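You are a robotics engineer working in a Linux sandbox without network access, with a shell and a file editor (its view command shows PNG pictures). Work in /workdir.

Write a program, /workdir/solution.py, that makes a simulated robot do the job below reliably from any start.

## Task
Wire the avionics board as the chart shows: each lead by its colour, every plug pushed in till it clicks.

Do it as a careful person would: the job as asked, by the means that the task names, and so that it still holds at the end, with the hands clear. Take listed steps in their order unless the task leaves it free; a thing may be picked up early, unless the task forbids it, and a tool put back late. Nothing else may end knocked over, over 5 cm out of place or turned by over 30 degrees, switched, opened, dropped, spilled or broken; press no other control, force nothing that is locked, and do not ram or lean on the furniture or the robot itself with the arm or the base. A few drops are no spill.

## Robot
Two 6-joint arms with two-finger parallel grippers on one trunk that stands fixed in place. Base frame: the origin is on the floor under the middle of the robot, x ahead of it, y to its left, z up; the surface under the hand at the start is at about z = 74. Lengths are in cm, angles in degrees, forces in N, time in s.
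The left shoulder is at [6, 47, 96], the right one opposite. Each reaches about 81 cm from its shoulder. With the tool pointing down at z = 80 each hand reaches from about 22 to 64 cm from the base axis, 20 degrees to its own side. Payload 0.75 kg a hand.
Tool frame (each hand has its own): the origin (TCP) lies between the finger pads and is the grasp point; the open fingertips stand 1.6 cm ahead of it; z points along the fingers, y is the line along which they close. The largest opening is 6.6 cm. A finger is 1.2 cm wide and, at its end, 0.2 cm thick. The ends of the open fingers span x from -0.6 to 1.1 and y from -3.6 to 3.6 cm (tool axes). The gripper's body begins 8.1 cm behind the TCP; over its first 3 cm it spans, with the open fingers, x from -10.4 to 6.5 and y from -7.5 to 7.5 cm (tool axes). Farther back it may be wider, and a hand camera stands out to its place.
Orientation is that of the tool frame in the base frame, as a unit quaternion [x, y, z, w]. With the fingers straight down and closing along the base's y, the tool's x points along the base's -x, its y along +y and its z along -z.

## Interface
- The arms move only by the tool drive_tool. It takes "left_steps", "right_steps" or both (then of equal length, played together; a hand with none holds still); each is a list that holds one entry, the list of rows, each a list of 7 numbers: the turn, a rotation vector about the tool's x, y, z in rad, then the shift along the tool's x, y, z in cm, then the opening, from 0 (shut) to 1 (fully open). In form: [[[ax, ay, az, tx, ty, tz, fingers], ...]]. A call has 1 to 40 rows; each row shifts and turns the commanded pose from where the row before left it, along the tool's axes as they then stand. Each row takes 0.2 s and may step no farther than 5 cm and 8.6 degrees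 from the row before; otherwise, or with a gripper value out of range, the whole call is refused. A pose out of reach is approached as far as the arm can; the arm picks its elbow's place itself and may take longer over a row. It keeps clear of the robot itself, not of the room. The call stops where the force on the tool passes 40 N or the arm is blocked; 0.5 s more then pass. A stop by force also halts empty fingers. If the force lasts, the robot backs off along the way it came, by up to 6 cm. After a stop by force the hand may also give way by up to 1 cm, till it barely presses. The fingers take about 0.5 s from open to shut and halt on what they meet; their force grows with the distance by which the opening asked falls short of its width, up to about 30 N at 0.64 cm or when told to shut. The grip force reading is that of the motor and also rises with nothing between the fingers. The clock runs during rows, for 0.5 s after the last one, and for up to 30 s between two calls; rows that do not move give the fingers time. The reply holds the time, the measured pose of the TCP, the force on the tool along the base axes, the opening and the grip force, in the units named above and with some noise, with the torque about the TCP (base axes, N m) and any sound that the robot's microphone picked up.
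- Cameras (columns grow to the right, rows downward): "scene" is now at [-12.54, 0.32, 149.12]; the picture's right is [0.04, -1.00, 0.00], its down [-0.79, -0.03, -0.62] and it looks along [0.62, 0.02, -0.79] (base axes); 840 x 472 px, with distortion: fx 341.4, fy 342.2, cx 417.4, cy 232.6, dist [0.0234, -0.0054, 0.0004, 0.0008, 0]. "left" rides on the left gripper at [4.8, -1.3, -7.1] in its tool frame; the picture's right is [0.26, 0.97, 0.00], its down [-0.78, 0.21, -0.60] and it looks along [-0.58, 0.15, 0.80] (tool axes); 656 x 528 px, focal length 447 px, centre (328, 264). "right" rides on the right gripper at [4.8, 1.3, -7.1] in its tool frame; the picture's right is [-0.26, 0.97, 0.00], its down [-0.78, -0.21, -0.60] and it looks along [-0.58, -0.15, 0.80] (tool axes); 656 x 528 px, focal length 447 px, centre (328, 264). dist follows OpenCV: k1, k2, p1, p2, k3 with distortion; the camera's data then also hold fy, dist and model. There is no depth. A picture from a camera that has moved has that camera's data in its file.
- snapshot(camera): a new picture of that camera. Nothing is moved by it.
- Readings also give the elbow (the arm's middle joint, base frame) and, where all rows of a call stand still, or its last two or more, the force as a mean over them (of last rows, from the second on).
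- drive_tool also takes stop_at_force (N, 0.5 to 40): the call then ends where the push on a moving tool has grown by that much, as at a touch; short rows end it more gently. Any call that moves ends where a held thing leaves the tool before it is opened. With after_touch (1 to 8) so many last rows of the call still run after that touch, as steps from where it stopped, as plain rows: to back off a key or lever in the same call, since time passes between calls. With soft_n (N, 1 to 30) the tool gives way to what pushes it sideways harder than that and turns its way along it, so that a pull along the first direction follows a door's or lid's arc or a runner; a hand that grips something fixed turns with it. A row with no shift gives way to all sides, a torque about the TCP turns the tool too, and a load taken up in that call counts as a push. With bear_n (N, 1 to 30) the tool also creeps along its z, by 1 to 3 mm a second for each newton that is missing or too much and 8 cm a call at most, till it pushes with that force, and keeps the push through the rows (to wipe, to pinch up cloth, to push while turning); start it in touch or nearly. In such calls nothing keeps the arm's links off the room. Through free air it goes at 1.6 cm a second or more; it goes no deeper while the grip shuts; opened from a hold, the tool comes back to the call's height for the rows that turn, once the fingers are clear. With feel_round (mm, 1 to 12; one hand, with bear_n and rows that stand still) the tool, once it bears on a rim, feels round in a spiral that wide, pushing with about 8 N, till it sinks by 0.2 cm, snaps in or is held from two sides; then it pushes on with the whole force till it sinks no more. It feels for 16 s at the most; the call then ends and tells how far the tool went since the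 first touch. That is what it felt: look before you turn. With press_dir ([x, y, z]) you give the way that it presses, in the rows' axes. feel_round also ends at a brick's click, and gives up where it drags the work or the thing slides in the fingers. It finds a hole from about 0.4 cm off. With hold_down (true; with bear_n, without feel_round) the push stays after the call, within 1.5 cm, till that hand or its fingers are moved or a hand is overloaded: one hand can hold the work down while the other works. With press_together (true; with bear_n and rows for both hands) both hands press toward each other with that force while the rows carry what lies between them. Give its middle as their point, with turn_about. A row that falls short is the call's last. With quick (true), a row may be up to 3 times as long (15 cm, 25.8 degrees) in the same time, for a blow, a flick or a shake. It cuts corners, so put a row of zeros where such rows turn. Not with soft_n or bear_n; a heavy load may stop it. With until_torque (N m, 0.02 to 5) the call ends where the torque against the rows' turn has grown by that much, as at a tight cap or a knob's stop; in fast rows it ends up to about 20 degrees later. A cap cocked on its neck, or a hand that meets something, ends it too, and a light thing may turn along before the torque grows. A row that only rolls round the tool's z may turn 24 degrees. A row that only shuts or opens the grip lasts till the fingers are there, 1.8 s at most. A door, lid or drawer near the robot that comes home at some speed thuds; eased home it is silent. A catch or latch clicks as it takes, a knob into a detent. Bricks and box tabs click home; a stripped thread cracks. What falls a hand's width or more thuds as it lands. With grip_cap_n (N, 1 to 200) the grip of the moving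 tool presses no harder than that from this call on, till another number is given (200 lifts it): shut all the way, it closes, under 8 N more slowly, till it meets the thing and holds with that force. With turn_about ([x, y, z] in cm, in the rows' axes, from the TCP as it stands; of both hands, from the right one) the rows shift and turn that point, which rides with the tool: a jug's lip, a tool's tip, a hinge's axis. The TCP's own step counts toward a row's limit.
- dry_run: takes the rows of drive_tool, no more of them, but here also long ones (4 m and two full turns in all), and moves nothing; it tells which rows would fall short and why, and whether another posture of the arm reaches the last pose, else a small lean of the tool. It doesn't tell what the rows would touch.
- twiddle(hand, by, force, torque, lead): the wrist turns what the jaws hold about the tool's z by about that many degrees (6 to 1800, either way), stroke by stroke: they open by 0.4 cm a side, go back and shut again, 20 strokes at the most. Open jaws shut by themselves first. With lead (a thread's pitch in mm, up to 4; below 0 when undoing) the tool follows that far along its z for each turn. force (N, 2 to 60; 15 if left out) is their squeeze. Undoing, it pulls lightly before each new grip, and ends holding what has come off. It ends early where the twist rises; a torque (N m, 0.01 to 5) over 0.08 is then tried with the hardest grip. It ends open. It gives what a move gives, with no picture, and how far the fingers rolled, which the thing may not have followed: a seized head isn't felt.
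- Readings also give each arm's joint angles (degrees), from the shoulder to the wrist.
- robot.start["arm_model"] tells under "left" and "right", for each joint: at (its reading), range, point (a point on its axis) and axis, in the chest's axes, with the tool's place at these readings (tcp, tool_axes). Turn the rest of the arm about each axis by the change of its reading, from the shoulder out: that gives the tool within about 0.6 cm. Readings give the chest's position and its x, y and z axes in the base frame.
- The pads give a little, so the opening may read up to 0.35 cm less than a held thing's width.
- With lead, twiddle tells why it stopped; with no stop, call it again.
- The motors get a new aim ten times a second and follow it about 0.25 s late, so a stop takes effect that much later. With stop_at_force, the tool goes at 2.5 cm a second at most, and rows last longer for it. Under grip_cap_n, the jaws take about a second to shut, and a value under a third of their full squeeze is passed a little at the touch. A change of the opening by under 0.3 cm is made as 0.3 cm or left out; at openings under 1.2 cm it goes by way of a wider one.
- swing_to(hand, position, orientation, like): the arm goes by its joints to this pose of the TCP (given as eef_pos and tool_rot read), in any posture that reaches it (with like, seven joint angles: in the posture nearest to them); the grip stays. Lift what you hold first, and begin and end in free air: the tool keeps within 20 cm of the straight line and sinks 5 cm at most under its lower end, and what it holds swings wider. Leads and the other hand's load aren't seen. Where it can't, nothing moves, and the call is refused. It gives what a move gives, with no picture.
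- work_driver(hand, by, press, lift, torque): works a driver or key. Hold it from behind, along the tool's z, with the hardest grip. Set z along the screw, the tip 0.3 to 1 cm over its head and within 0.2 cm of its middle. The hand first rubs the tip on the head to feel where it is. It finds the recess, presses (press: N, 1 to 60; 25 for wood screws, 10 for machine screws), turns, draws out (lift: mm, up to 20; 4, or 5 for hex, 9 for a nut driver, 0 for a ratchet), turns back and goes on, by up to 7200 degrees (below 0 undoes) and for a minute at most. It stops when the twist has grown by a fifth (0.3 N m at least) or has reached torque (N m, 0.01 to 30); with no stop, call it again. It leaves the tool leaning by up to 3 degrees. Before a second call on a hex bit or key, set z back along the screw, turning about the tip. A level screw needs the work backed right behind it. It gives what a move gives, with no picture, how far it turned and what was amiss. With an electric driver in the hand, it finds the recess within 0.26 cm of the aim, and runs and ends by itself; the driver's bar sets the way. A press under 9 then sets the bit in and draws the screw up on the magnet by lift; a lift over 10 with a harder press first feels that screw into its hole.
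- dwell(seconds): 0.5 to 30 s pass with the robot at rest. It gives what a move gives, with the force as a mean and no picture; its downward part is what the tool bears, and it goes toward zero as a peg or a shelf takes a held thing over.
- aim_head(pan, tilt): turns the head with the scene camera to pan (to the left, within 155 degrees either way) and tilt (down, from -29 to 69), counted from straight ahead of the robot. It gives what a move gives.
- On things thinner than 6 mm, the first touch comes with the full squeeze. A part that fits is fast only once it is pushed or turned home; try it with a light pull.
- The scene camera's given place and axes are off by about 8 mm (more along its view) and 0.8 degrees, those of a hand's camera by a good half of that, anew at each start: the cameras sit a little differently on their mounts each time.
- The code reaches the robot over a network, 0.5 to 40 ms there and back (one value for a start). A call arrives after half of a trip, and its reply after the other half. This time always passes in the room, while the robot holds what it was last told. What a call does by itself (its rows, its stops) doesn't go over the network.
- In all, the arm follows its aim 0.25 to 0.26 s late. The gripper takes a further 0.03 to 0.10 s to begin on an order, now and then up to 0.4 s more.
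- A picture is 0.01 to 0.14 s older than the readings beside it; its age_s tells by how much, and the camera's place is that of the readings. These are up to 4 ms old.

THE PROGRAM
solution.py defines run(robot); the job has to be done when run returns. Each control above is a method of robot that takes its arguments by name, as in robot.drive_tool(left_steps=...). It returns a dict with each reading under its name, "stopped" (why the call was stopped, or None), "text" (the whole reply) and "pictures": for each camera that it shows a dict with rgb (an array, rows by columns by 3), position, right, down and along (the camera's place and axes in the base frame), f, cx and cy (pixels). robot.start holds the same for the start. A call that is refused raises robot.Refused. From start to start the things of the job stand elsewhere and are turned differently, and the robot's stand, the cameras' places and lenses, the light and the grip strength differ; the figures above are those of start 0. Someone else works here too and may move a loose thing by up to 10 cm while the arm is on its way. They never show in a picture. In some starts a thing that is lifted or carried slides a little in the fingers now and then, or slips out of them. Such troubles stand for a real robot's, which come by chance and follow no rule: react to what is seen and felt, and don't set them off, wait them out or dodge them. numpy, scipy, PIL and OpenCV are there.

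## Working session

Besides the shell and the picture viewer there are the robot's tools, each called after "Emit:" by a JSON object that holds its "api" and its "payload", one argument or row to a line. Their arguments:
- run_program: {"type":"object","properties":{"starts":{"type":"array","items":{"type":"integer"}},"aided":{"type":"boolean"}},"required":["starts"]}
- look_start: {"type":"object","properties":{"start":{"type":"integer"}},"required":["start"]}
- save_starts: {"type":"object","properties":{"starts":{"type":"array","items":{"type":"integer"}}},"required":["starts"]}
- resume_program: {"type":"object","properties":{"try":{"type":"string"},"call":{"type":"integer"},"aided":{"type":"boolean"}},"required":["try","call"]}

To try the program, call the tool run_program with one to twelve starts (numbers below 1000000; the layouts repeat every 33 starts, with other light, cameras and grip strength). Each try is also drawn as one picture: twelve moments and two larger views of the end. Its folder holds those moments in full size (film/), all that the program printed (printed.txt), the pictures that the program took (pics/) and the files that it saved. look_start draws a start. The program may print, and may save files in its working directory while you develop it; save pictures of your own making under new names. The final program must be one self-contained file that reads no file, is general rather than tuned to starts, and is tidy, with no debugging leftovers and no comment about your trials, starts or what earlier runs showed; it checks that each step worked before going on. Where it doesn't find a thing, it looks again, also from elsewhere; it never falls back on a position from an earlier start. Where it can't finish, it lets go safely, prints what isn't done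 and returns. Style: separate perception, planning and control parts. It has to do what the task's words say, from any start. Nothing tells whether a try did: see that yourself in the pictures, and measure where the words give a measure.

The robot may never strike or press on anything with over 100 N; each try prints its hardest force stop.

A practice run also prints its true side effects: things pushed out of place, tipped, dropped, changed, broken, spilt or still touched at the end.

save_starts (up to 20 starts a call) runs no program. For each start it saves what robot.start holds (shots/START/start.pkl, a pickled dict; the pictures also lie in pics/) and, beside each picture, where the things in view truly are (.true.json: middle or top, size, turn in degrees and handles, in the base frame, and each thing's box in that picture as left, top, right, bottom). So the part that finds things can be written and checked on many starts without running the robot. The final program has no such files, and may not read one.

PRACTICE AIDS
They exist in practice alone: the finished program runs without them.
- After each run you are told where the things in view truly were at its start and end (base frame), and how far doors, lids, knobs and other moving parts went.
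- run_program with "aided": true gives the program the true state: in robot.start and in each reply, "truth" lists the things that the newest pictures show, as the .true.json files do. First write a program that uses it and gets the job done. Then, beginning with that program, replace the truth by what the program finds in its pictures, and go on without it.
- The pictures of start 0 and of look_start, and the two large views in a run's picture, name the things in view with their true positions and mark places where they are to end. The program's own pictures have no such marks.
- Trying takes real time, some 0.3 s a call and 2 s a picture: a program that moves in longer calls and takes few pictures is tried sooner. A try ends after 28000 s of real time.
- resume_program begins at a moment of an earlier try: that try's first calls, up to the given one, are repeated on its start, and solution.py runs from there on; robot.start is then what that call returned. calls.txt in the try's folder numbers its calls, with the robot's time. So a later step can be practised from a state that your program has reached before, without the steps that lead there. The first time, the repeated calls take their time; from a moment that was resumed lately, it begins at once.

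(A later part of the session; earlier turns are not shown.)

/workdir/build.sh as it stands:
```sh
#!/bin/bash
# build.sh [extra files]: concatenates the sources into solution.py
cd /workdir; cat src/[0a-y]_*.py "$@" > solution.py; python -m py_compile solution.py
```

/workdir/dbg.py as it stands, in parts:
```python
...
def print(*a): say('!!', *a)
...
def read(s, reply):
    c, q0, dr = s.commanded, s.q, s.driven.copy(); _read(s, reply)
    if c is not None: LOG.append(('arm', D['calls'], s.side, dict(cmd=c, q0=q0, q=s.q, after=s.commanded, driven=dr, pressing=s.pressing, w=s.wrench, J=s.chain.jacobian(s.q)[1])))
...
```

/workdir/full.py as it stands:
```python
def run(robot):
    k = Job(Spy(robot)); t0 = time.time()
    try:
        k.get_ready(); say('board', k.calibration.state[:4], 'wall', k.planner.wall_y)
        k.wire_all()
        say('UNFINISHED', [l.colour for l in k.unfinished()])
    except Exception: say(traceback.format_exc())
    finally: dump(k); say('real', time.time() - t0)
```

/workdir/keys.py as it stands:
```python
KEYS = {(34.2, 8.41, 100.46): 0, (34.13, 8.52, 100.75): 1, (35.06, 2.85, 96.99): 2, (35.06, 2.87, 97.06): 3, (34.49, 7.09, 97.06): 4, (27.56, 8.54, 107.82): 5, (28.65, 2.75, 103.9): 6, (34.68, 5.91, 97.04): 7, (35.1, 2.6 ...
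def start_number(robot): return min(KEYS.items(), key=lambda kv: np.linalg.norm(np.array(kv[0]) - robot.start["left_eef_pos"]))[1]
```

```bash
cd /workdir && ls runs | grep -E "^01[6-9]" | tr '\n' ' '; (python fake.py full.py 5 > /dev/null 2>&1 & python fake.py full.py 26 >/dev/null 2>&1; wait); tail -n 3 fake/5.txt fake/26.txt; cat dbg.py
```

```text
016_start0 016_start1 016_start10 016_start11 016_start17 016_start18 016_start2 016_start23 016_start4 016_start6 016_start8 016_start9 017_start0 017_start1 017_start11 017_start14 017_start15 017_start21 017_start22 017_start24 017_start4 017_start6 017_start8 017_start9 018_start0 018_start11 018_start15 018_start22 018_start23 018_start24 018_start26 018_start27 018_start28 018_start29 018_start4 018_start8 019_start12 019_start13 019_start16 019_start22 019_start26 019_start28 019_start3 019_start30 019_start31 019_start32 019_start5 019_start7 ==> fake/5.txt <==
  531 c470 UNFINISHED []
  531 c470 real 84.81391406059265
  531 c470 !! cpu 84.87968349456787

==> fake/26.txt <==
  543 c471 UNFINISHED []
  543 c471 real 85.11627626419067
  543 c471 !! cpu 85.16947197914124

# ---- debugging hooks (development only)
import pickle, time, traceback
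np.set_printoptions(precision=2, suppress=True, linewidth=200)
LOG = []; D = {'n': 0, 't': 0, 'truth': None, 'calls': 0}; OUT = open('dbg.txt', 'w')
_print = print; T0 = time.time()
def say(*a): _print('%5.0f c%d' % (D['t'], D['calls']), *a, file=OUT, flush=True)
def print(*a): say('!!', *a)
class Spy:
    def __init__(s, robot): s._r = robot; s.start = robot.start; s.Refused = robot.Refused
    def __getattr__(s, name):
        f = getattr(s._r, name)
        def call(**kw):
            if time.time() - T0 > D.get('limit', 4200): raise TimeoutError('real time is up')
            r = f(**kw); D['calls'] += 1; D['t'] = r.get('t', D['t'])
            if name == 'snapshot':
                D['n'] += 1; D['truth'] = r.get('truth'); p = r['pictures'][kw['camera']]
                D['meta'] = {k: v for k, v in p.items() if k != 'rgb'}; D['cam'] = kw['camera']
            else:
                ex = [l for l in r['text'].split('\n') if l and not l.startswith(("stops so far", 't:', 'left_', 'right_', 'chest', 'head ', 'left joints', 'right joints'))]
                if ex: say('>>', ' | '.join(ex)[:230])
                LOG.append(('call', D['calls'], name, {k: v for k, v in r.items() if k not in ('pictures', 'truth', 'text')}))
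            return r
        return call
_read = Arm.read
def read(s, reply):
    c, q0, dr = s.commanded, s.q, s.driven.copy(); _read(s, reply)
    if c is not None: LOG.append(('arm', D['calls'], s.side, dict(cmd=c, q0=q0, q=s.q, after=s.commanded, driven=dr, pressing=s.pressing, w=s.wrench, J=s.chain.jacobian(s.q)[1])))
Arm.read = read
_look = Hands.look
def look(s, side):
    p = _look(s, side); p.n = D['n']; p.truth = D['truth']; p.call = D['calls']
    LOG.append(('look', D['n'], dict(side=side, call=D['calls'], meta=D['meta'], pose=p.pose, gains=s.gains[side], mount=s.calibration.mount(side), gap=s.arms[side].gap, q=s.arms[side].q, truth=D['truth'], board=s.calibration.board(), tool=s.tool(side))))
    return p
Hands.look = look
def true_plug(p, lead, middle):
    ts = [t for t in (p.truth or []) if t['name'] == lead.colour + ' plug']
    return min(ts, key=lambda t: np.linalg.norm(np.array(t['centre']) - middle), default=None)
_find = find_plug
def find_plug(p, lead, expected, *a):
    s = _find(p, lead, expected, *a); LOG.append(('find', p.n, lead.colour, (expected.pose, expected.covariance), s and (s.pose, s.covariance, s.mark), a))
    if s is None: say('  pic', p.n, 'NO', lead.colour, 'expected', expected.middle); return s
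    c = carry(s.pose, (lead.plug.tip + CORD_END) / 2); t = true_plug(p, lead, c)
    say('  pic', p.n, 'mark %.2f' % s.mark, 'at', s.middle, 'moved', s.middle - expected.middle, 'tilt %.0f' % angle_between(s.pose[:3, 2], -UP),
        '' if lead.plug.round else 'roll %.0f' % np.degrees(twist_between(expected.pose, s.pose)[5]), *(('err', c - t['centre'], t['tilt']) if t else ()))
    return s
_lying = lying_plugs
def lying_plugs(p, lead, z):
    f = _lying(p, lead, z)
    for s in f: LOG.append(('find', p.n, lead.colour, (s.pose, s.covariance), (s.pose, s.covariance, s.mark)))
    if f: say('  pic', p.n, 'lying', *[(s.middle[:2].round(1).tolist(), round(azimuth_of(s.pose[:3, 2])), round(s.mark, 2), round(float(clutter(p, lead, s)), 2)) for s in f])
    return f
_observe = Calibration.observe
def observe(s, side, q, p, names, spots, least):
    before = inverse(s.tool(side, q)) @ s.board(); n = _observe(s, side, q, p, names, spots, least)
    at = [*SOCKETS[names[0]], 0] if len(names) == 1 else [0, 0, 0]
    if least < 5 or n < 5: say('  pic', p.n, side, 'sockets', n, 'shift', s.tool(side, q)[:3, :3] @ (carry(inverse(s.tool(side, q)) @ s.board(), at) - carry(before, at)))
    return n
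Calibration.observe = observe
_mouth = find_mouth
def find_mouth(p, plug, E):
    m = _mouth(p, plug, E); LOG.append(('mouth', p.n, E, m))
    if m is None: say('  pic', p.n, 'NO mouth')
    return m
_close = Skills.close_on
def close_on(s, side, hold):
    try: _close(s, side, hold)
    finally: say('  closed', side, s.arms[side].gap, 'grip', carry(hold.grip, CORD_GRIP if hold.by_cord else PLUG_GRIP), 'slant %.0f' % angle_between(hold.grip[:3, 2], UP), 'az %.0f' % azimuth_of(s.hands.tool(side)[:3, 2]), 'across' * bool(hold.across))
Skills.close_on = close_on
_measure = Skills.measure_hold
def measure_hold(s, side, p, *a):
    ok = _measure(s, side, p, *a); g = s.holds[side].grip; say('  hold', side, ok, carry(g, PLUG_GRIP), 'slant %.0f' % angle_between(g[:3, 2], UP), 'gap', s.arms[side].gap); return ok
Skills.measure_hold = measure_hold
_settle = Hands.settle
def settle(s, side, tool, point, *a):
    c = D['calls']; _settle(s, side, tool, point, *a); LOG.append(('settle', D['calls'] - c, carry(s.tool(side), point) - carry(tool, point)))
    if a and a[0] < .18: say('  settled', D['calls'] - c, carry(s.tool(side), point) - carry(tool, point), 'az %.0f' % azimuth_of(tool[:3, 2]), 'q', np.degrees(s.arms[side].q).round())
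Hands.settle = settle
_press = Hands.press
def press(s, side, tool, point, newtons, *a):
    def tip(): return min((carry(s.tool(side), point) - s.calibration.socket(n) for n in SOCKETS), key=np.linalg.norm)
    b = tip()
    try: _press(s, side, tool, point, newtons, *a)
    finally: say('  press', np.round(newtons), 'tip', tip(), 'F', s.arms[side].wrench[:3].round(), 'gap', s.arms[side].gap)
Hands.press = press
def trace(name):
    f = getattr(Job, name)
    def g(s, *a):
        say(name.upper(), s.lead and s.lead.colour, *[x for x in a if isinstance(x, (str, int))], *['cord' if x.by_cord else 'across' if x.across else 'plug' for x in a if isinstance(x, Hold)]); r = f(s, *a)
        if name == 'plan': say('  plan %.1f' % r.cost, r.side, r.socket, {k: 'cord' * h.by_cord + ('across' if h.across else 'plug' * (not h.by_cord)) for k, h in r.holds.items()})
        return r
    setattr(Job, name, g)
for name in ('take_from_table', 'pass_loose_plug', 'take_hanging', 'look_over', 'release_end', 'plug_in', 'plan', 'recover', 'lay_down', 'unplug'):
    if hasattr(Job, name): trace(name)
_wire = Job.wire
def wire(s, lead):
    _wire(s, lead); say('RESULT', s.lead.colour, not s.open_sockets()); scene(s)
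Job.wire = wire
def dump(k=None, name='log.pkl'):
    st = k and dict(state=k.calibration.state, cov=k.calibration.covariance, mounts=k.calibration.mounts, gains=k.hands.gains, wall=k.planner and k.planner.wall_y)
    pickle.dump((LOG, st), open(name, 'wb'))
def scene(k): k.hands.snapshot('scene'); say('  pic', D['n'], 'scene')
def overview(k):
    for side in SIDES[1:]:
        k.arms[side].opening = 1.0
        k.travel({side: k.viewing(side, k.calibration.board()[:3, 3] + 3 * UP, tool_axes(-20 * OUTWARD[side], 15), 32, 10)}); say('  pic', k.hands.look(side).n, 'overview'); k.rest(side)
_meeting = Skills.meeting
def meeting(s, holder, wanted):
    high, low = _meeting(s, holder, wanted)
    for a in s.anchors():
        say('  meet from anchor', (low[:3, 3] - a).round(), 'taker az %.0f' % azimuth_of(low[:3, 2]), 'holder az %.0f' % azimuth_of(high[:3, 2]), 'rel %.0f' % ((azimuth_of(a - low[:3, 3]) - azimuth_of(low[:3, 2]) + 180) % 360 - 180))
    return high, low
Skills.meeting = meeting
_clear = clear_grip
def clear_grip(p, lead, s):
    r = _clear(p, lead, s)
    if r[2]: say('  clear grip', r, clutter(p, lead, s), clutter(p, lead, s, *r[:2]))
    return r
```

```bash
cd /workdir && sed -i "s/D.get('limit', 4200)/D.get('limit', 6000)/" dbg.py && ./build.sh dbg.py full.py && python -c "import ast;ast.parse(open('solution.py').read())" && rm -rf src_v8 && cp -r src src_v8
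```

```text
(no output)
```

Emit:
{"api": "run_program", "payload": {
  "starts": [33,34,35,37,39,42,43,51,52,53,58,59],
  "aided": false
}}

```text
start 33: the program ran to its end; ended at 813 s after 541 calls; force stops 0; side effects: none; picture: runs/025_start33/film.png
truly, at the start (base frame, cm): yellow lead middle [42.9, 22.1, 74.3]; yellow plug middle [30.0, 16.9, 74.6], turned -71.0 degrees; yellow plug middle [56.3, 26.2, 74.6], turned -72.0 degrees; green lead middle [46.7, -30.4, 74.3]; green plug middle [33.2, -26.7, 74.6], turned -101.0 degrees; green plug middle [60.2, -34.2, 74.6], turned -112.0 degrees; orange lead middle [55.7, 34.9, 74.3]; orange plug middle [41.7, 35.9, 74.6], turned -97.0 degrees; orange plug middle [69.4, 32.7, 74.6], turned -97.0 degrees; blue lead middle [43.5, -38.7, 74.3]; blue plug middle [29.6, -39.1, 74.6], turned -86.0 degrees; blue plug middle [57.4, -37.1, 74.6], turned -86.0 degrees; white lead middle [54.5, 24.6, 74.3]; white plug middle [40.8, 24.2, 74.5], turned -90.0 degrees; white plug middle [68.2, 24.1, 74.5], turned -90.0 degrees; red lead middle [54.3, -42.9, 74.3]
truly, at the end (base frame, cm): yellow lead middle [56.3, 5.2, 82.6]; yellow plug middle [55.3, 11.0, 78.3], turned -90.0 degrees; yellow plug middle [50.3, 0.8, 78.2], turned 137.0 degrees; green lead middle [56.5, -5.3, 81.9]; green plug middle [55.3, -9.0, 78.3], turned -80.0 degrees; green plug middle [50.3, -2.4, 78.3], turned -35.0 degrees; orange lead middle [56.4, -3.8, 81.7]; orange plug middle [55.3, 1.0, 78.3], turned -100.0 degrees; orange plug middle [50.3, -5.6, 78.3], turned 114.0 degrees; blue lead middle [54.2, -14.0, 83.0]; blue plug middle [50.3, -8.8, 78.3], turned -22.0 degrees; blue plug middle [55.3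, -19.0, 78.3], turned -127.0 degrees; white lead middle [46.5, 7.8, 82.6]; white plug middle [40.7, 11.0, 78.5], turned -90.0 degrees; white plug middle [46.3, 0.8, 78.5], turned -90.0 degrees; red lead middle [45.9, -3.4, 80.1]

start 34: the program ran to its end; ended at 830 s after 552 calls; force stops 0; side effects: none; picture: runs/025_start34/film.png
truly, at the start (base frame, cm): yellow lead middle [54.0, 28.0, 74.3]; yellow plug middle [40.4, 24.8, 74.6], turned -79.0 degrees; yellow plug middle [67.8, 30.0, 74.6], turned -79.0 degrees; green lead middle [41.9, -28.8, 74.3]; green plug middle [28.2, -26.3, 74.6], turned -98.0 degrees; green plug middle [55.8, -30.2, 74.6], turned -98.0 degrees; orange lead middle [51.0, 40.1, 74.3]; orange plug middle [37.0, 40.1, 74.6], turned -93.0 degrees; orange plug middle [64.9, 38.9, 74.6], turned -93.0 degrees; blue lead middle [46.3, -37.7, 74.3]; blue plug middle [32.4, -36.2, 74.6], turned -94.0 degrees; blue plug middle [60.2, -38.0, 74.6], turned -94.0 degrees; white lead middle [42.8, 20.1, 74.3]; white plug middle [29.1, 20.0, 74.5], turned -92.0 degrees; white plug middle [56.5, 19.1, 74.5], turned -92.0 degrees; red lead middle [44.6, -45.6, 74.3]
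truly, at the end (base frame, cm): yellow lead middle [56.0, 5.0, 83.2]; yellow plug middle [55.3, 11.0, 78.3], turned -89.0 degrees; yellow plug middle [50.3, 0.8, 78.3], turned 139.0 degrees; green lead middle [56.5, -5.2, 81.7]; green plug middle [55.3, -9.0, 78.3], turned -79.0 degrees; green plug middle [50.3, -2.4, 78.3], turned -33.0 degrees; orange lead middle [56.4, -3.8, 81.5]; orange plug middle [55.3, 1.0, 78.3], turned -101.0 degrees; orange plug middle [50.3, -5.6, 78.3], turned 121.0 degrees; blue lead middle [54.5, -14.3, 82.9]; blue plug middle [50.3, -8.8, 78.3], turned -19.0 degrees; blue plug middle [55.3, -19.0, 78.3], turned -123.0 degrees; white lead middle [46.3, 7.8, 82.2]; white plug middle [40.7, 11.0, 78.5], turned -90.0 degrees; white plug middle [46.3, 0.8, 78.5], turned -89.0 degrees; red lead middle [46.0, -3.5, 80.2]

start 35: the program ran to its end; ended at 968 s after 626 calls; force stops 1, the hardest at 45 N; side effects: none; picture: runs/025_start35/film.png
truly, at the start (base frame, cm): yellow lead middle [32.9, 22.0, 74.3]; yellow plug middle [46.5, 25.0, 74.6], turned -76.0 degrees; green lead middle [33.8, -29.0, 74.3]; green plug middle [47.2, -32.5, 74.6], turned -108.0 degrees; orange lead middle [33.5, 38.7, 74.3]; orange plug middle [47.4, 40.8, 74.6], turned -79.0 degrees; blue lead middle [46.1, -41.2, 74.3]; blue plug middle [32.3, -39.3, 74.6], turned -95.0 degrees; blue plug middle [60.0, -41.9, 74.6], turned -95.0 degrees; white lead middle [43.9, 22.9, 74.3]; white plug middle [30.3, 20.6, 74.5], turned -83.0 degrees; white plug middle [57.5, 24.1, 74.5], turned -83.0 degrees; red lead middle [38.7, -47.5, 74.3]; red plug middle [25.2, -50.0, 74.6], turned -77.0 degrees; red plug middle [52.0, -43.8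, 74.6], turned -77.0 degrees; black lead middle [33.4, 30.9, 74.3]
truly, at the end (base frame, cm): yellow lead middle [45.0, 5.3, 84.9]; yellow plug middle [40.3, 0.8, 78.2], turned -86.0 degrees; yellow plug middle [45.3, 11.0, 78.3], turned 80.0 degrees; green lead middle [46.4, -5.3, 81.3]; green plug middle [45.3, -9.0, 78.3], turned -82.0 degrees; green plug middle [40.3, -2.4, 78.3], turned -38.0 degrees; orange lead middle [42.2, -4.8, 79.6]; orange plug middle [45.3, 1.0, 78.3], turned -86.0 degrees; orange plug middle [40.3, -5.6, 78.3], turned 1.0 degrees; blue lead middle [46.2, -13.6, 81.7]; blue plug middle [45.3, -19.0, 78.3], turned -120.0 degrees; blue plug middle [40.3, -8.8, 78.5], turned 36.0 degrees; white lead middle [30.4, 5.7, 80.8]; white plug middle [30.7, 11.0, 78.5], turned 90.0 degrees; white plug middle [36.3, 0.8, 78.5], turned 91.0 degrees; red lead middle [36.0, -3.4, 80.2]

start 37: the program ran to its end; ended at 1286 s after 804 calls; force stops 1, the hardest at 40 N; side effects: none; picture: runs/025_start37/film.png
truly, at the start (base frame, cm): yellow lead middle [46.6, 26.0, 74.3]; yellow plug middle [32.8, 24.4, 74.6], turned -89.0 degrees; yellow plug middle [60.5, 26.5, 74.6], turned -88.0 degrees; green lead middle [46.1, -29.5, 74.3]; green plug middle [32.2, -29.2, 74.6], turned -89.0 degrees; green plug middle [60.1, -28.6, 74.6], turned -89.0 degrees; orange lead middle [35.9, 38.4, 74.3]; orange plug middle [22.0, 37.7, 74.6], turned -90.0 degrees; orange plug middle [49.9, 37.9, 74.6], turned -90.0 degrees; blue lead middle [38.4, -39.1, 74.3]; blue plug middle [24.4, -38.6, 74.6], turned -90.0 degrees; blue plug middle [52.3, -38.5, 74.6], turned -90.0 degrees; white lead middle [34.2, 22.1, 74.3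]; white plug middle [47.9, 22.4, 74.5], turned -86.0 degrees; red lead middle [43.4, -46.9, 74.3]; red plug middle [30.4, -42.4, 74.6], turned -107.0 degrees
truly, at the end (base frame, cm): yellow lead middle [46.2, 4.9, 82.8]; yellow plug middle [45.3, 11.0, 78.3], turned -100.0 degrees; yellow plug middle [40.3, 0.8, 78.3], turned 121.0 degrees; green lead middle [46.5, -5.1, 81.3]; green plug middle [45.3, -9.0, 78.3], turned -80.0 degrees; green plug middle [40.3, -2.4, 78.2], turned -34.0 degrees; orange lead middle [42.9, -5.3, 79.6]; orange plug middle [40.3, -5.6, 78.3], turned 179.0 degrees; orange plug middle [45.3, 1.0, 78.3], turned 132.0 degrees; blue lead middle [46.2, -13.9, 81.9]; blue plug middle [45.3, -19.0, 78.3], turned -120.0 degrees; blue plug middle [40.3, -8.8, 78.3], turned 15.0 degrees; white lead middle [30.6, 5.6, 80.4]; white plug middle [36.3, 0.8, 78.5], turned -90.0 degrees; white plug middle [30.7, 11.0, 78.5], turned -90.0 degrees; red lead middle [35.8, -3.4, 80.0]

start 39: the program ran to its end; ended at 1158 s after 737 calls; force stops 0; side effects: none; picture: runs/025_start39/film.png
truly, at the start (base frame, cm): yellow lead middle [33.0, 23.6, 74.3]; yellow plug middle [46.9, 25.1, 74.6], turned -82.0 degrees; green lead middle [36.6, -28.6, 74.3]; green plug middle [22.7, -29.1, 74.6], turned -85.0 degrees; green plug middle [50.5, -26.9, 74.6], turned -85.0 degrees; orange lead middle [40.9, 39.4, 74.3]; orange plug middle [27.1, 37.4, 74.6], turned -84.0 degrees; orange plug middle [54.9, 40.4, 74.6], turned -84.0 degrees; blue lead middle [44.2, -44.0, 74.3]; blue plug middle [31.1, -49.1, 74.6], turned -67.0 degrees; blue plug middle [56.7, -38.0, 74.6], turned -67.0 degrees; white lead middle [45.9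, 25.6, 74.3]; white plug middle [32.2, 25.3, 74.5], turned -90.0 degrees; white plug middle [59.6, 24.8, 74.5], turned -91.0 degrees; red lead middle [33.6, -46.9, 74.3]; red plug middle [46.5, -51.7, 74.6], turned -113.0 degrees
truly, at the end (base frame, cm): yellow lead middle [44.5, 5.8, 84.9]; yellow plug middle [40.3, 0.8, 78.3], turned -102.0 degrees; yellow plug middle [45.3, 11.0, 78.3], turned 136.0 degrees; green lead middle [46.5, -5.1, 81.4]; green plug middle [45.3, -9.0, 78.3], turned -80.0 degrees; green plug middle [40.3, -2.4, 78.3], turned -33.0 degrees; orange lead middle [43.1, -4.3, 79.0]; orange plug middle [40.3, -5.6, 78.3], turned 180.0 degrees; orange plug middle [45.3, 1.0, 78.3], turned 125.0 degrees; blue lead middle [46.2, -13.7, 81.9]; blue plug middle [45.3, -19.0, 78.3], turned -120.0 degrees; blue plug middle [40.3, -8.8, 78.3], turned 32.0 degrees; white lead middle [31.4, 6.1, 79.5]; white plug middle [30.7, 11.0, 78.5], turned 90.0 degrees; white plug middle [36.3, 0.8, 78.5], turned 89.0 degrees; red lead middle [32.0, -4.6, 79.9]

start 42: the program ran to its end; ended at 795 s after 544 calls; force stops 0; side effects: none; picture: runs/025_start42/film.png
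truly, at the start (base frame, cm): yellow lead middle [35.6, 27.2, 74.3]; yellow plug middle [21.8, 25.8, 74.6], turned -86.0 degrees; yellow plug middle [49.6, 27.6, 74.6], turned -86.0 degrees; green lead middle [45.8, -27.2, 74.3]; green plug middle [32.3, -30.5, 74.6], turned -76.0 degrees; green plug middle [58.2, -21.1, 74.6], turned -60.0 degrees; orange lead middle [38.3, 40.9, 74.3]; orange plug middle [24.5, 39.1, 74.6], turned -85.0 degrees; orange plug middle [52.2, 41.5, 74.6], turned -85.0 degrees; blue lead middle [35.5, -38.1, 74.4]; blue plug middle [21.6, -37.9, 74.6], turned -89.0 degrees; blue plug middle [49.4, -37.2, 74.6], turned -92.0 degrees; white lead middle [34.3, 22.6, 74.3]; white plug middle [48.0, 23.2, 74.5], turned -85.0 degrees; red lead middle [39.8, -47.0, 74.3]; red plug middle [27.0, -51.8, 74.6], turned -67.0 degrees
truly, at the end (base frame, cm): yellow lead middle [46.2, 4.9, 82.9]; yellow plug middle [45.3, 11.0, 78.3], turned -101.0 degrees; yellow plug middle [40.3, 0.8, 78.3], turned 128.0 degrees; green lead middle [45.9, -4.5, 82.6]; green plug middle [45.3, -9.0, 78.3], turned 8.0 degrees; green plug middle [40.3, -2.4, 78.3], turned -86.0 degrees; orange lead middle [43.1, -4.3, 79.0]; orange plug middle [40.3, -5.6, 78.3], turned -180.0 degrees; orange plug middle [45.3, 1.0, 78.3], turned 125.0 degrees; blue lead middle [46.3, -13.7, 82.1]; blue plug middle [45.3, -19.0, 78.3], turned -122.0 degrees; blue plug middle [40.3, -8.8, 78.3], turned 35.0 degrees; white lead middle [30.5, 6.0, 80.6]; white plug middle [36.3, 0.8, 78.5], turned -89.0 degrees; white plug middle [30.6, 11.0, 78.5], turned -90.0 degrees; red lead middle [35.9, -3.3, 80.1]

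start 43: the program ran to its end; ended at 779 s after 526 calls; force stops 0; side effects: none; picture: runs/025_start43/film.png
truly, at the start (base frame, cm): yellow lead middle [45.6, 22.8, 74.3]; yellow plug middle [31.7, 22.7, 74.6], turned -92.0 degrees; yellow plug middle [59.5, 21.7, 74.6], turned -92.0 degrees; green lead middle [38.4, -31.1, 74.3]; green plug middle [24.6, -28.8, 74.6], turned -97.0 degrees; green plug middle [52.3, -32.2, 74.6], turned -97.0 degrees; orange lead middle [53.6, 34.5, 74.3]; orange plug middle [40.0, 31.1, 74.6], turned -78.0 degrees; orange plug middle [67.4, 36.8, 74.6], turned -78.0 degrees; blue lead middle [39.4, -45.9, 74.3]; blue plug middle [25.4, -45.3, 74.6], turned -90.0 degrees; blue plug middle [53.3, -45.3, 74.6], turned -90.0 degrees; white lead middle [41.5, 18.4, 74.3]; white plug middle [27.8, 18.4, 74.5], turned -92.0 degrees; white plug middle [55.2, 17.3, 74.5], turned -92.0 degrees; red lead middle [47.7, -50.2, 74.3]
truly, at the end (base frame, cm): yellow lead middle [51.1, -0.3, 82.9]; yellow plug middle [50.3, 6.0, 78.3], turned -101.0 degrees; yellow plug middle [45.3, -4.2, 78.3], turned 110.0 degrees; green lead middle [51.4, -10.4, 81.4]; green plug middle [50.3, -14.0, 78.2], turned -81.0 degrees; green plug middle [45.3, -7.4, 78.3], turned -38.0 degrees; orange lead middle [51.4, -8.2, 81.2]; orange plug middle [50.3, -4.0, 78.3], turned -110.0 degrees; orange plug middle [45.3, -10.6, 78.3], turned -167.0 degrees; blue lead middle [49.7, -20.2, 81.3]; blue plug middle [45.3, -13.8, 78.3], turned -25.0 degrees; blue plug middle [50.3, -24.0, 78.3], turned 23.0 degrees; white lead middle [41.3, 2.9, 82.3]; white plug middle [35.7, 6.0, 78.5], turned -90.0 degrees; white plug middle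 [41.3, -4.2, 78.5], turned -91.0 degrees; red lead middle [41.2, -9.1, 80.2]

start 51: the program ran to its end; ended at 928 s after 590 calls; force stops 1, the hardest at 49 N; side effects: none; picture: runs/025_start51/film.png
truly, at the start (base frame, cm): yellow lead middle [40.0, 15.4, 74.3]; yellow plug middle [26.0, 15.4, 74.6], turned -92.0 degrees; yellow plug middle [53.9, 14.2, 74.6], turned -92.0 degrees; green lead middle [48.4, -40.2, 74.3]; green plug middle [34.5, -38.6, 74.6], turned -94.0 degrees; green plug middle [62.3, -40.5, 74.6], turned -94.0 degrees; orange lead middle [47.5, 25.4, 74.3]; orange plug middle [33.6, 26.4, 74.6], turned -97.0 degrees; orange plug middle [61.3, 23.2, 74.6], turned -97.0 degrees; blue lead middle [40.7, -37.6, 74.3]; blue plug middle [26.7, -36.7, 74.6], turned -91.0 degrees; blue plug middle [54.6, -37.4, 74.6], turned -91.0 degrees; white lead middle [37.0, 10.2, 74.3]; white plug middle [23.4, 8.7, 74.5], turned -86.0 degrees; white plug middle [50.7, 10.6, 74.5], turned -86.0 degrees; red lead middle [41.9, -55.0, 74.3]
truly, at the end (base frame, cm): yellow lead middle [50.8, -5.1, 83.7]; yellow plug middle [45.3, -9.2, 78.3], turned -122.0 degrees; yellow plug middle [50.3, 1.0, 78.3], turned 79.0 degrees; green lead middle [51.4, -14.6, 81.9]; green plug middle [50.3, -19.0, 78.3], turned -80.0 degrees; green plug middle [45.3, -12.4, 78.2], turned -8.0 degrees; orange lead middle [50.2, -14.5, 80.1]; orange plug middle [50.3, -9.0, 78.3], turned -130.0 degrees; orange plug middle [45.3, -15.6, 78.3], turned 100.0 degrees; blue lead middle [49.3, -25.3, 80.9]; blue plug middle [45.3, -18.8, 78.3], turned -23.0 degrees; blue plug middle [50.3, -29.0, 78.3], turned -15.0 degrees; white lead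 middle [36.2, -6.6, 82.6]; white plug middle [41.3, -9.2, 78.5], turned -90.0 degrees; white plug middle [35.7, 1.0, 78.5], turned 89.0 degrees; red lead middle [40.8, -13.2, 79.8]

start 52: the program ran to its end; ended at 828 s after 543 calls; force stops 0; side effects: none; picture: runs/025_start52/film.png
truly, at the start (base frame, cm): yellow lead middle [43.9, 26.4, 74.3]; yellow plug middle [30.0, 27.2, 74.6], turned -96.0 degrees; yellow plug middle [57.8, 24.5, 74.6], turned -96.0 degrees; green lead middle [47.7, -27.4, 74.3]; green plug middle [33.8, -26.8, 74.6], turned -90.0 degrees; green plug middle [61.7, -26.8, 74.6], turned -90.0 degrees; orange lead middle [52.7, 34.2, 74.3]; orange plug middle [38.8, 34.0, 74.6], turned -91.0 degrees; orange plug middle [66.7, 33.4, 74.6], turned -91.0 degrees; blue lead middle [52.4, -43.2, 74.3]; blue plug middle [38.5, -42.2, 74.6], turned -91.0 degrees; blue plug middle [66.4, -42.9, 74.6], turned -91.0 degrees; white lead middle [47.9, 22.1, 74.3]; white plug middle [34.2, 21.9, 74.5], turned -92.0 degrees; white plug middle [61.5, 21.1, 74.5], turned -92.0 degrees; red lead middle [41.7, -44.9, 74.3]
truly, at the end (base frame, cm): yellow lead middle [55.9, 4.5, 82.9]; yellow plug middle [55.3, 11.0, 78.3], turned -90.0 degrees; yellow plug middle [50.3, 0.8, 78.3], turned -141.0 degrees; green lead middle [56.5, -5.0, 82.0]; green plug middle [55.3, -9.0, 78.3], turned -80.0 degrees; green plug middle [50.3, -2.4, 78.3], turned -27.0 degrees; orange lead middle [56.4, -3.8, 81.9]; orange plug middle [55.3, 1.0, 78.2], turned -100.0 degrees; orange plug middle [50.3, -5.6, 78.3], turned 124.0 degrees; blue lead middle [54.5, -14.8, 81.2]; blue plug middle [50.3, -8.8, 78.3], turned -20.0 degrees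; blue plug middle [55.3, -19.0, 78.2], turned -81.0 degrees; white lead middle [45.8, 6.5, 84.8]; white plug middle [46.3, 0.8, 78.5], turned -90.0 degrees; white plug middle [40.7, 11.0, 78.5], turned 89.0 degrees; red lead middle [46.2, -4.3, 80.2]

start 53: the program ran to its end; ended at 847 s after 565 calls; force stops 0; side effects: none; picture: runs/025_start53/film.png
truly, at the start (base frame, cm): yellow lead middle [54.1, 26.0, 74.3]; yellow plug middle [40.1, 25.3, 74.6], turned -90.0 degrees; yellow plug middle [68.0, 25.5, 74.6], turned -90.0 degrees; green lead middle [52.8, -29.1, 74.3]; green plug middle [39.1, -31.6, 74.6], turned -77.0 degrees; green plug middle [66.2, -25.3, 74.6], turned -77.0 degrees; orange lead middle [49.0, 41.0, 74.3]; orange plug middle [35.1, 39.5, 74.6], turned -86.0 degrees; orange plug middle [62.9, 41.4, 74.6], turned -86.0 degrees; blue lead middle [52.0, -43.2, 74.3]; blue plug middle [38.4, -39.9, 74.6], turned -101.0 degrees; blue plug middle [65.8, -45.4, 74.6], turned -101.0 degrees; white lead middle [47.5, 20.7, 74.3]; white plug middle [33.8, 20.2, 74.5], turned -90.0 degrees; white plug middle [61.2, 20.1, 74.5], turned -90.0 degrees; red lead middle [43.1, -47.3, 74.3]
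truly, at the end (base frame, cm): yellow lead middle [56.3, 5.1, 82.8]; yellow plug middle [55.3, 11.0, 78.3], turned -89.0 degrees; yellow plug middle [50.3, 0.8, 78.3], turned 123.0 degrees; green lead middle [56.3, -4.2, 82.7]; green plug middle [55.3, -9.0, 78.3], turned -80.0 degrees; green plug middle [50.3, -2.4, 78.3], turned 37.0 degrees; orange lead middle [56.3, -4.0, 82.5]; orange plug middle [55.3, 1.0, 78.3], turned -110.0 degrees; orange plug middle [50.3, -5.6, 78.3], turned 120.0 degrees; blue lead middle [52.3, -14.4, 81.6]; blue plug middle [50.3, -8.8, 78.3], turned -10.0 degrees; blue plug middle [55.3, -19.0, 78.3], turned 173.0 degrees; white lead middle [46.8, 6.8, 81.4]; white plug middle [46.3, 0.8, 78.5], turned -90.0 degrees; white plug middle [40.7, 11.0, 78.5], turned -90.0 degrees; red lead middle [44.0, -1.5, 80.5]

start 58: the program ran to its end; ended at 811 s after 564 calls; force stops 0; side effects: none; picture: runs/025_start58/film.png
truly, at the start (base frame, cm): yellow lead middle [46.0, 25.7, 74.3]; yellow plug middle [32.0, 25.1, 74.6], turned -90.0 degrees; yellow plug middle [59.9, 25.2, 74.6], turned -90.0 degrees; green lead middle [43.6, -28.6, 74.3]; green plug middle [29.6, -28.9, 74.6], turned -86.0 degrees; green plug middle [57.4, -27.1, 74.6], turned -86.0 degrees; orange lead middle [55.8, 36.5, 74.3]; orange plug middle [42.7, 41.1, 74.6], turned -112.0 degrees; orange plug middle [68.6, 30.8, 74.6], turned -112.0 degrees; blue lead middle [52.4, -38.7, 74.3]; blue plug middle [38.5, -37.3, 74.6], turned -94.0 degrees; blue plug middle [66.3, -39.0, 74.6], turned -94.0 degrees; white lead middle [49.7, 21.4, 74.3]; white plug middle [36.0, 20.8, 74.5], turned -90.0 degrees; white plug middle [63.4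, 20.9, 74.5], turned -90.0 degrees; red lead middle [43.5, -48.0, 74.3]
truly, at the end (base frame, cm): yellow lead middle [56.2, 5.1, 83.0]; yellow plug middle [55.3, 11.0, 78.3], turned -91.0 degrees; yellow plug middle [50.3, 0.8, 78.2], turned 135.0 degrees; green lead middle [56.6, -5.2, 81.6]; green plug middle [55.3, -9.0, 78.3], turned -79.0 degrees; green plug middle [50.3, -2.4, 78.3], turned -49.0 degrees; orange lead middle [56.4, -3.5, 81.5]; orange plug middle [55.3, 1.0, 78.2], turned -101.0 degrees; orange plug middle [50.3, -5.6, 78.3], turned 128.0 degrees; blue lead middle [53.3, -13.9, 82.7]; blue plug middle [50.3, -8.8, 78.3], turned -20.0 degrees; blue plug middle [55.3, -19.0, 78.3], turned -75.0 degrees; white lead middle [46.1, 7.1, 84.3]; white plug middle [40.7, 11.0, 78.5], turned -90.0 degrees; white plug middle [46.3, 0.8, 78.5], turned 90.0 degrees; red lead middle [46.4, -4.2, 79.7]

start 59: the program ran to its end; ended at 869 s after 564 calls; force stops 0; side effects: none; picture: runs/025_start59/film.png
truly, at the start (base frame, cm): yellow lead middle [45.2, 23.1, 74.3]; yellow plug middle [31.3, 22.1, 74.6], turned -88.0 degrees; yellow plug middle [59.2, 23.0, 74.6], turned -88.0 degrees; green lead middle [50.1, -40.3, 74.3]; green plug middle [36.5, -37.2, 74.6], turned -100.0 degrees; green plug middle [63.9, -42.0, 74.6], turned -95.0 degrees; orange lead middle [52.7, 31.4, 74.3]; orange plug middle [38.8, 30.0, 74.6], turned -87.0 degrees; orange plug middle [66.7, 31.6, 74.6], turned -87.0 degrees; blue lead middle [37.7, -49.0, 74.3]; blue plug middle [24.1, -52.1, 74.6], turned -75.0 degrees; blue plug middle [51.0, -44.8, 74.6], turned -74.0 degrees; white lead middle [39.6, 14.5, 74.3]; white plug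 middle [25.9, 12.9, 74.5], turned -86.0 degrees; white plug middle [53.3, 15.0, 74.5], turned -86.0 degrees; red lead middle [52.7, -51.0, 74.3]
truly, at the end (base frame, cm): yellow lead middle [51.1, -0.3, 82.8]; yellow plug middle [50.3, 6.0, 78.3], turned -102.0 degrees; yellow plug middle [45.3, -4.2, 78.3], turned 113.0 degrees; green lead middle [51.4, -10.1, 81.2]; green plug middle [50.3, -14.0, 78.2], turned -80.0 degrees; green plug middle [45.3, -7.4, 78.3], turned -20.0 degrees; orange lead middle [50.7, -8.3, 80.4]; orange plug middle [50.3, -4.0, 78.3], turned -110.0 degrees; orange plug middle [45.3, -10.6, 78.3], turned 101.0 degrees; blue lead middle [50.2, -19.8, 81.8]; blue plug middle [45.3, -13.8, 78.3], turned -20.0 degrees; blue plug middle [50.3, -24.0, 78.3], turned 94.0 degrees; white lead middle [41.8, 2.0, 81.6]; white plug middle [41.3, -4.2, 78.5], turned -90.0 degrees; white plug middle [35.7, 6.0, 78.5], turned -90.0 degrees; red lead middle [41.0, -11.8, 82.7]
```

```bash
cd /workdir && cat rep.sh && for d in runs/025_start*; do echo "== $d"; grep -E "!!|>>.*(pop|thud|leant|stopped)|UNFIN|Trace|real" $d/dbg.txt | cut -c1-170; done
```

```text
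#!/bin/bash
# rep.sh RUN: setbacks and results of each start
for d in runs/$1_start*; do echo "== ${d#runs/} ok: $(grep -c 'RESULT.*True' $d/dbg.txt) $(grep 'RESULT.*False' $d/dbg.txt | awk '{print $4}' | tr '\n' ' ')"; grep -E "!!|Error|thud|leant" $d/dbg.txt | sed 's/  */ /g; s/ c[0-9]* / /; s/!! //; s/ lead:/:/; s/a move was stopped: stopped in row/stop/; s/(the readings.*//; s/; the commanded.*//' | cut -c1-${2:-100}; done
== runs/025_start33
  813 c541 UNFINISHED []
  813 c541 real 1843.0181014537811
== runs/025_start34
  830 c552 UNFINISHED []
  830 c552 real 1883.9752702713013
== runs/025_start35
  554 c373 !! purple lead: no free way for the right hand
  586 c386 !! purple lead: the hanging plug is not where it can be taken
  784 c505 >> stopped in row 3 (left hand): the force on the tool passed its limit at 45 N (the readings are from after the stop); the commanded pose is now the measured 
  784 c505 !! red lead: a push was stopped: stopped in row 3 (left hand): the force on the tool passed its limit at 45 N (the readings are from after the stop); the comma
  792 c513 !! red lead: the plug has shifted in the fingers
  968 c626 UNFINISHED []
  968 c626 real 2166.68861579895
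== runs/025_start37
  459 c305 >> heard: pop | stopped in row 3 (left hand): the force on the tool passed its limit at 40 N (the readings are from after the stop); the commanded pose is now 
  459 c305 !! blue lead: a move was stopped: stopped in row 3 (left hand): the force on the tool passed its limit at 40 N (the readings are from after the stop); the comm
  464 c308 >> heard: pop
  571 c366 !! black lead: the lead lies out of reach
  595 c379 !! black lead: the plug isn't where it was
  678 c422 !! black lead: the plug isn't where it was
  767 c471 !! black lead: the left fingers closed to 0.00 cm
  849 c516 !! black lead: the plug isn't where it was
 1286 c804 UNFINISHED []
 1286 c804 real 3112.690406560898
== runs/025_start39
  286 c190 !! yellow lead: the plug has shifted in the fingers
  303 c202 >> heard: pop
  736 c474 >> stopped in row 3 (right hand): the held thing left the tool; the commanded pose is now the measured one
  736 c474 !! red lead: a move was stopped: stopped in row 3 (right hand): the held thing left the tool; the commanded pose is now the measured one
  758 c492 >> heard: pop
  784 c506 !! red lead: the hanging plug is not to be seen
  809 c517 !! red lead: the hanging plug is not to be seen
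  840 c530 !! red lead: the hanging plug is not to be seen
  877 c548 !! red lead: the hanging plug is not where it can be taken
 1158 c737 UNFINISHED []
 1158 c737 real 2677.192433834076
== runs/025_start42
  795 c544 UNFINISHED []
  795 c544 real 1775.0340330600739
== runs/025_start43
  779 c526 UNFINISHED []
  779 c526 real 1731.9919519424438
== runs/025_start51
  846 c530 >> stopped in row 3 (right hand): the force on the tool passed its limit at 49 N (the readings are from after the stop); the commanded pose is now the measured
  846 c530 !! black lead: a push was stopped: stopped in row 3 (right hand): the force on the tool passed its limit at 49 N (the readings are from after the stop); the co
  852 c537 !! black lead: the plug has shifted in the fingers
  928 c590 UNFINISHED []
  928 c590 real 2286.4304633140564
== runs/025_start52
  581 c382 !! purple lead: the hanging plug is not where it can be taken
  828 c543 UNFINISHED []
  828 c543 real 1889.9925518035889
== runs/025_start53
  604 c401 !! purple lead: the hanging plug is not where it can be taken
  847 c565 UNFINISHED []
  847 c565 real 1925.001098394394
== runs/025_start58
  811 c564 UNFINISHED []
  811 c564 real 1828.8838202953339
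== runs/025_start59
  869 c564 UNFINISHED []
  869 c564 real 1918.896951675415
```

```bash
cd /workdir && ls runs/025_start37 runs/025_start37/film; ls runs/025_start37/pics | tail -4; cat runs/025_start37/printed.txt | head; python -c "
from PIL import Image; import glob
for f in sorted(glob.glob('runs/025_start37/film/*'))[-3:]+['runs/025_start37/film.png']: print(f, Image.open(f).size)"
```

```text
runs/025_start37:
calls.txt
dbg.txt
film
film.png
log.pkl
pics
printed.txt
solution.py

runs/025_start37/film:
00_0s.png
01_54s.png
02_110s.png
03_175s.png
04_265s.png
05_389s.png
06_512s.png
07_673s.png
08_831s.png
09_958s.png
10_1136s.png
11_1286s.png
855_left.json
855_left.png
858_right.json
858_right.png
runs/025_start37/film/09_958s.png (640, 400)
runs/025_start37/film/10_1136s.png (640, 400)
runs/025_start37/film/11_1286s.png (640, 400)
runs/025_start37/film.png (1280, 1000)
```

View /workdir/runs/025_start37/film.png

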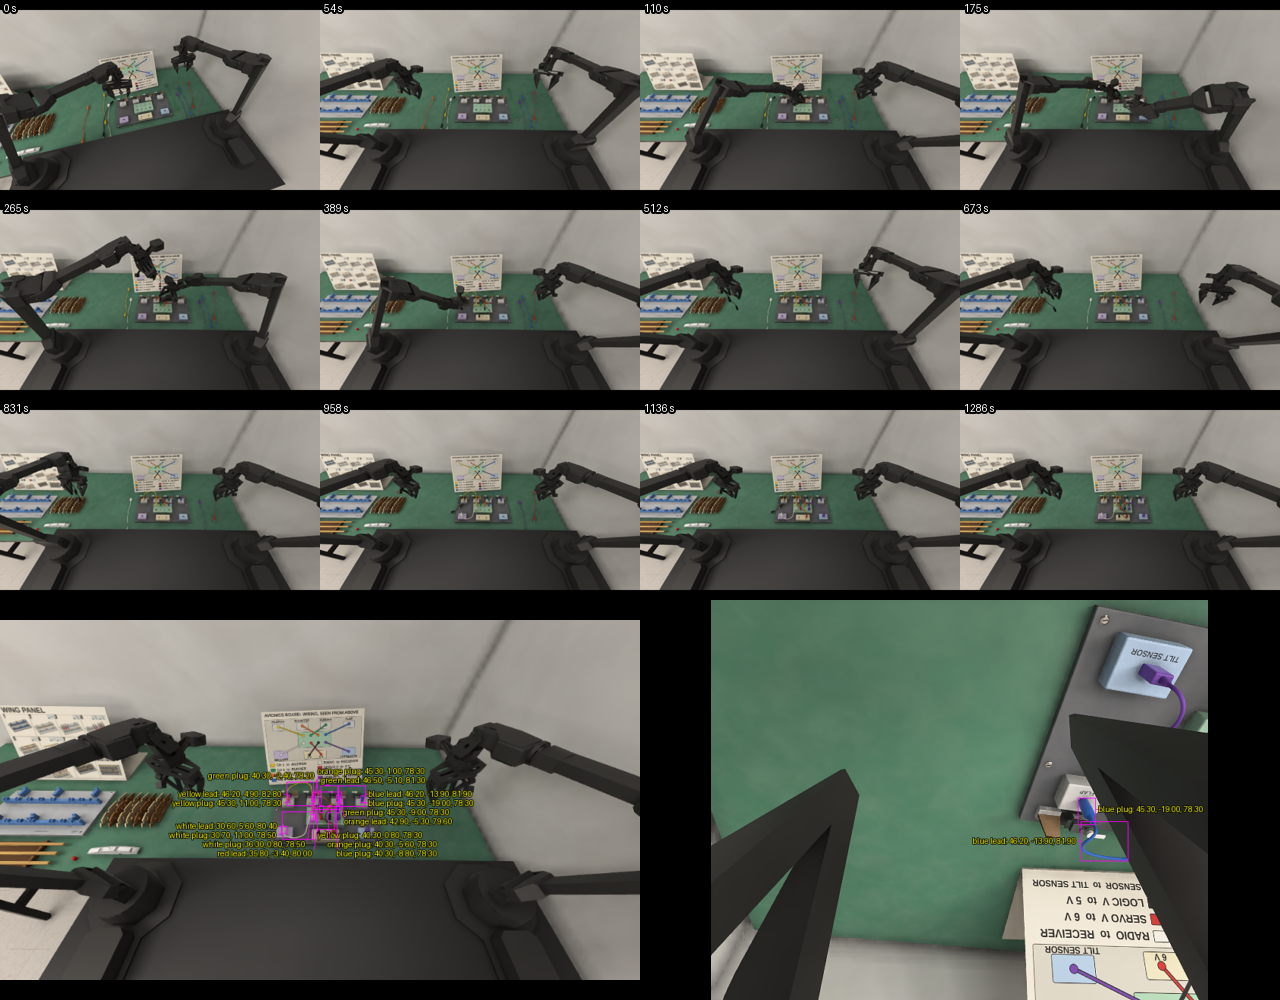

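```bash
cd /workdir && cat > endview.py <<'E'
"""endview.py RUN start... : crops of the last left/right hand pictures -> v/m.png"""
import sys, glob, json, numpy as np, cv2
run, starts = sys.argv[1], sys.argv[2:]
tiles = []
for s in starts:
    for side in ('left', 'right'):
        f = sorted(glob.glob(f'runs/{run}_start{s}/pics/*_{side}.png'), key=lambda p: int(p.split('/')[-1].split('_')[0]))[-1]
        im = cv2.imread(f)[::-1, ::-1]
        im = np.ascontiguousarray(im[:400, 40:616])
        cv2.putText(im, f'{s} {side}', (4, 18), 0, 0.6, (0, 255, 255), 2)
        tiles.append(im)
rows = [np.hstack(tiles[i:i + 2]) for i in range(0, len(tiles), 2)]
cv2.imwrite('v/m.png', np.vstack(rows))
E
python endview.py 025 37 39 51
```

```text
(no output)
```

View /workdir/v/m.png

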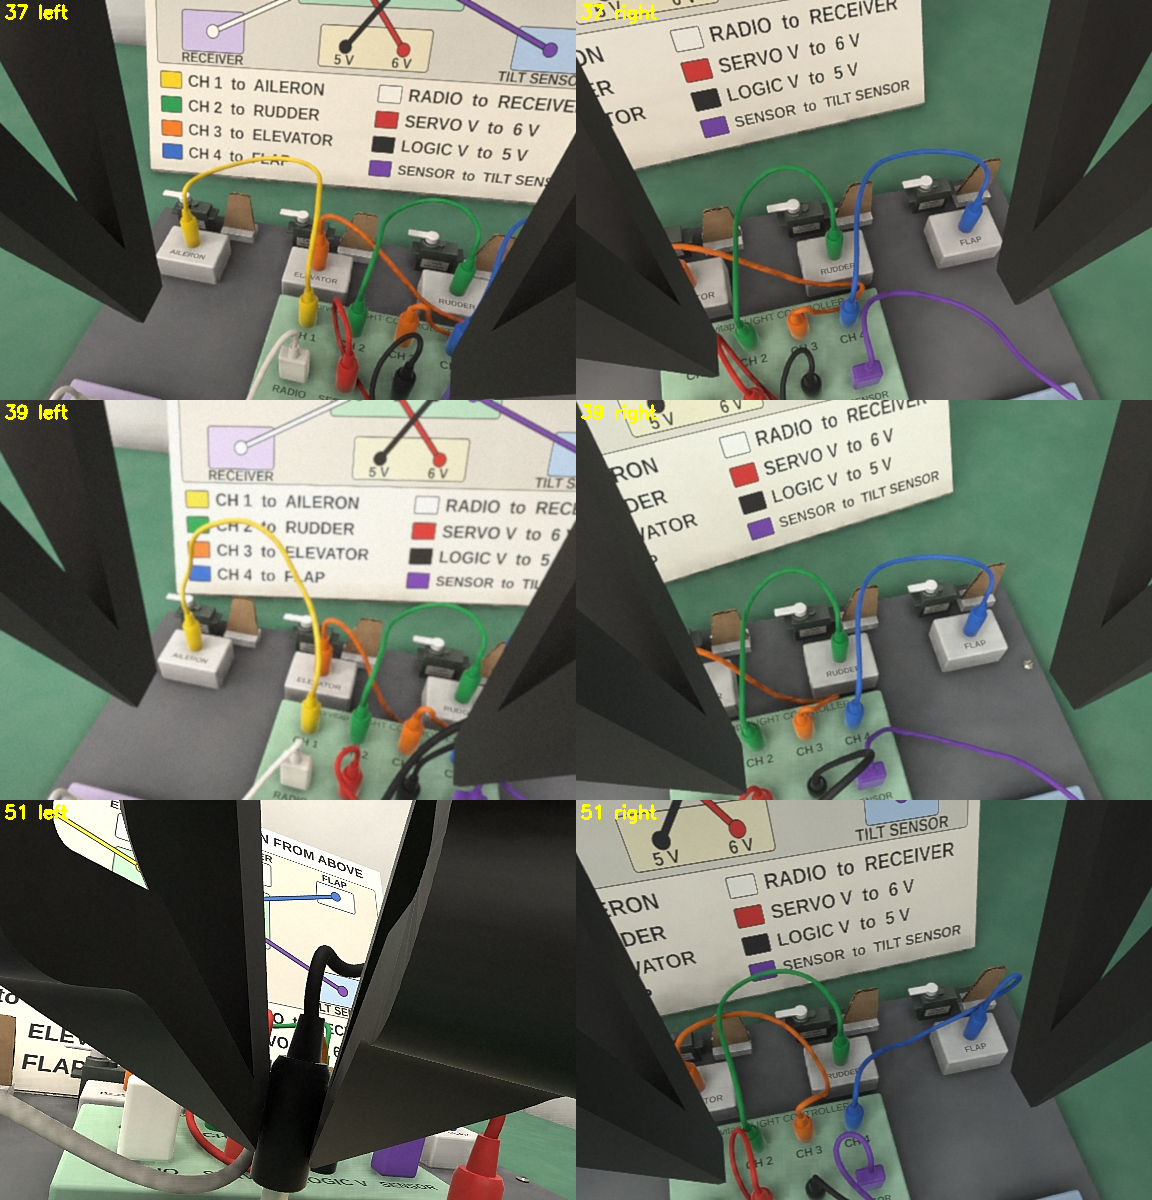

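```bash
cd /workdir && cat > endview.py <<'E'
"""endview.py RUN start... : crops of the last left/right hand pictures -> v/m.png"""
import sys, glob, json, numpy as np, cv2
run, starts = sys.argv[1], sys.argv[2:]
tiles = []
for s in starts:
    for side in ('left', 'right'):
        f = sorted(glob.glob(f'runs/{run}_start{s}/pics/*_{side}.png'), key=lambda p: int(p.split('/')[-1].split('_')[0]))[-1]
        im = cv2.imread(f)[::-1, ::-1]
        im = cv2.resize(np.ascontiguousarray(im[168:]), None, fx=.6, fy=.6, interpolation=cv2.INTER_AREA)
        cv2.putText(im, f'{s} {side}', (4, 18), 0, 0.6, (0, 255, 255), 2)
        tiles.append(im)
while len(tiles) % 4: tiles.append(0 * tiles[0])
rows = [np.hstack(tiles[i:i + 4]) for i in range(0, len(tiles), 4)]
cv2.imwrite('v/m.png', np.vstack(rows))
E
python endview.py 025 33 34 35 37 39 42 43 51 52 53 58 59
```

```text
(no output)
```

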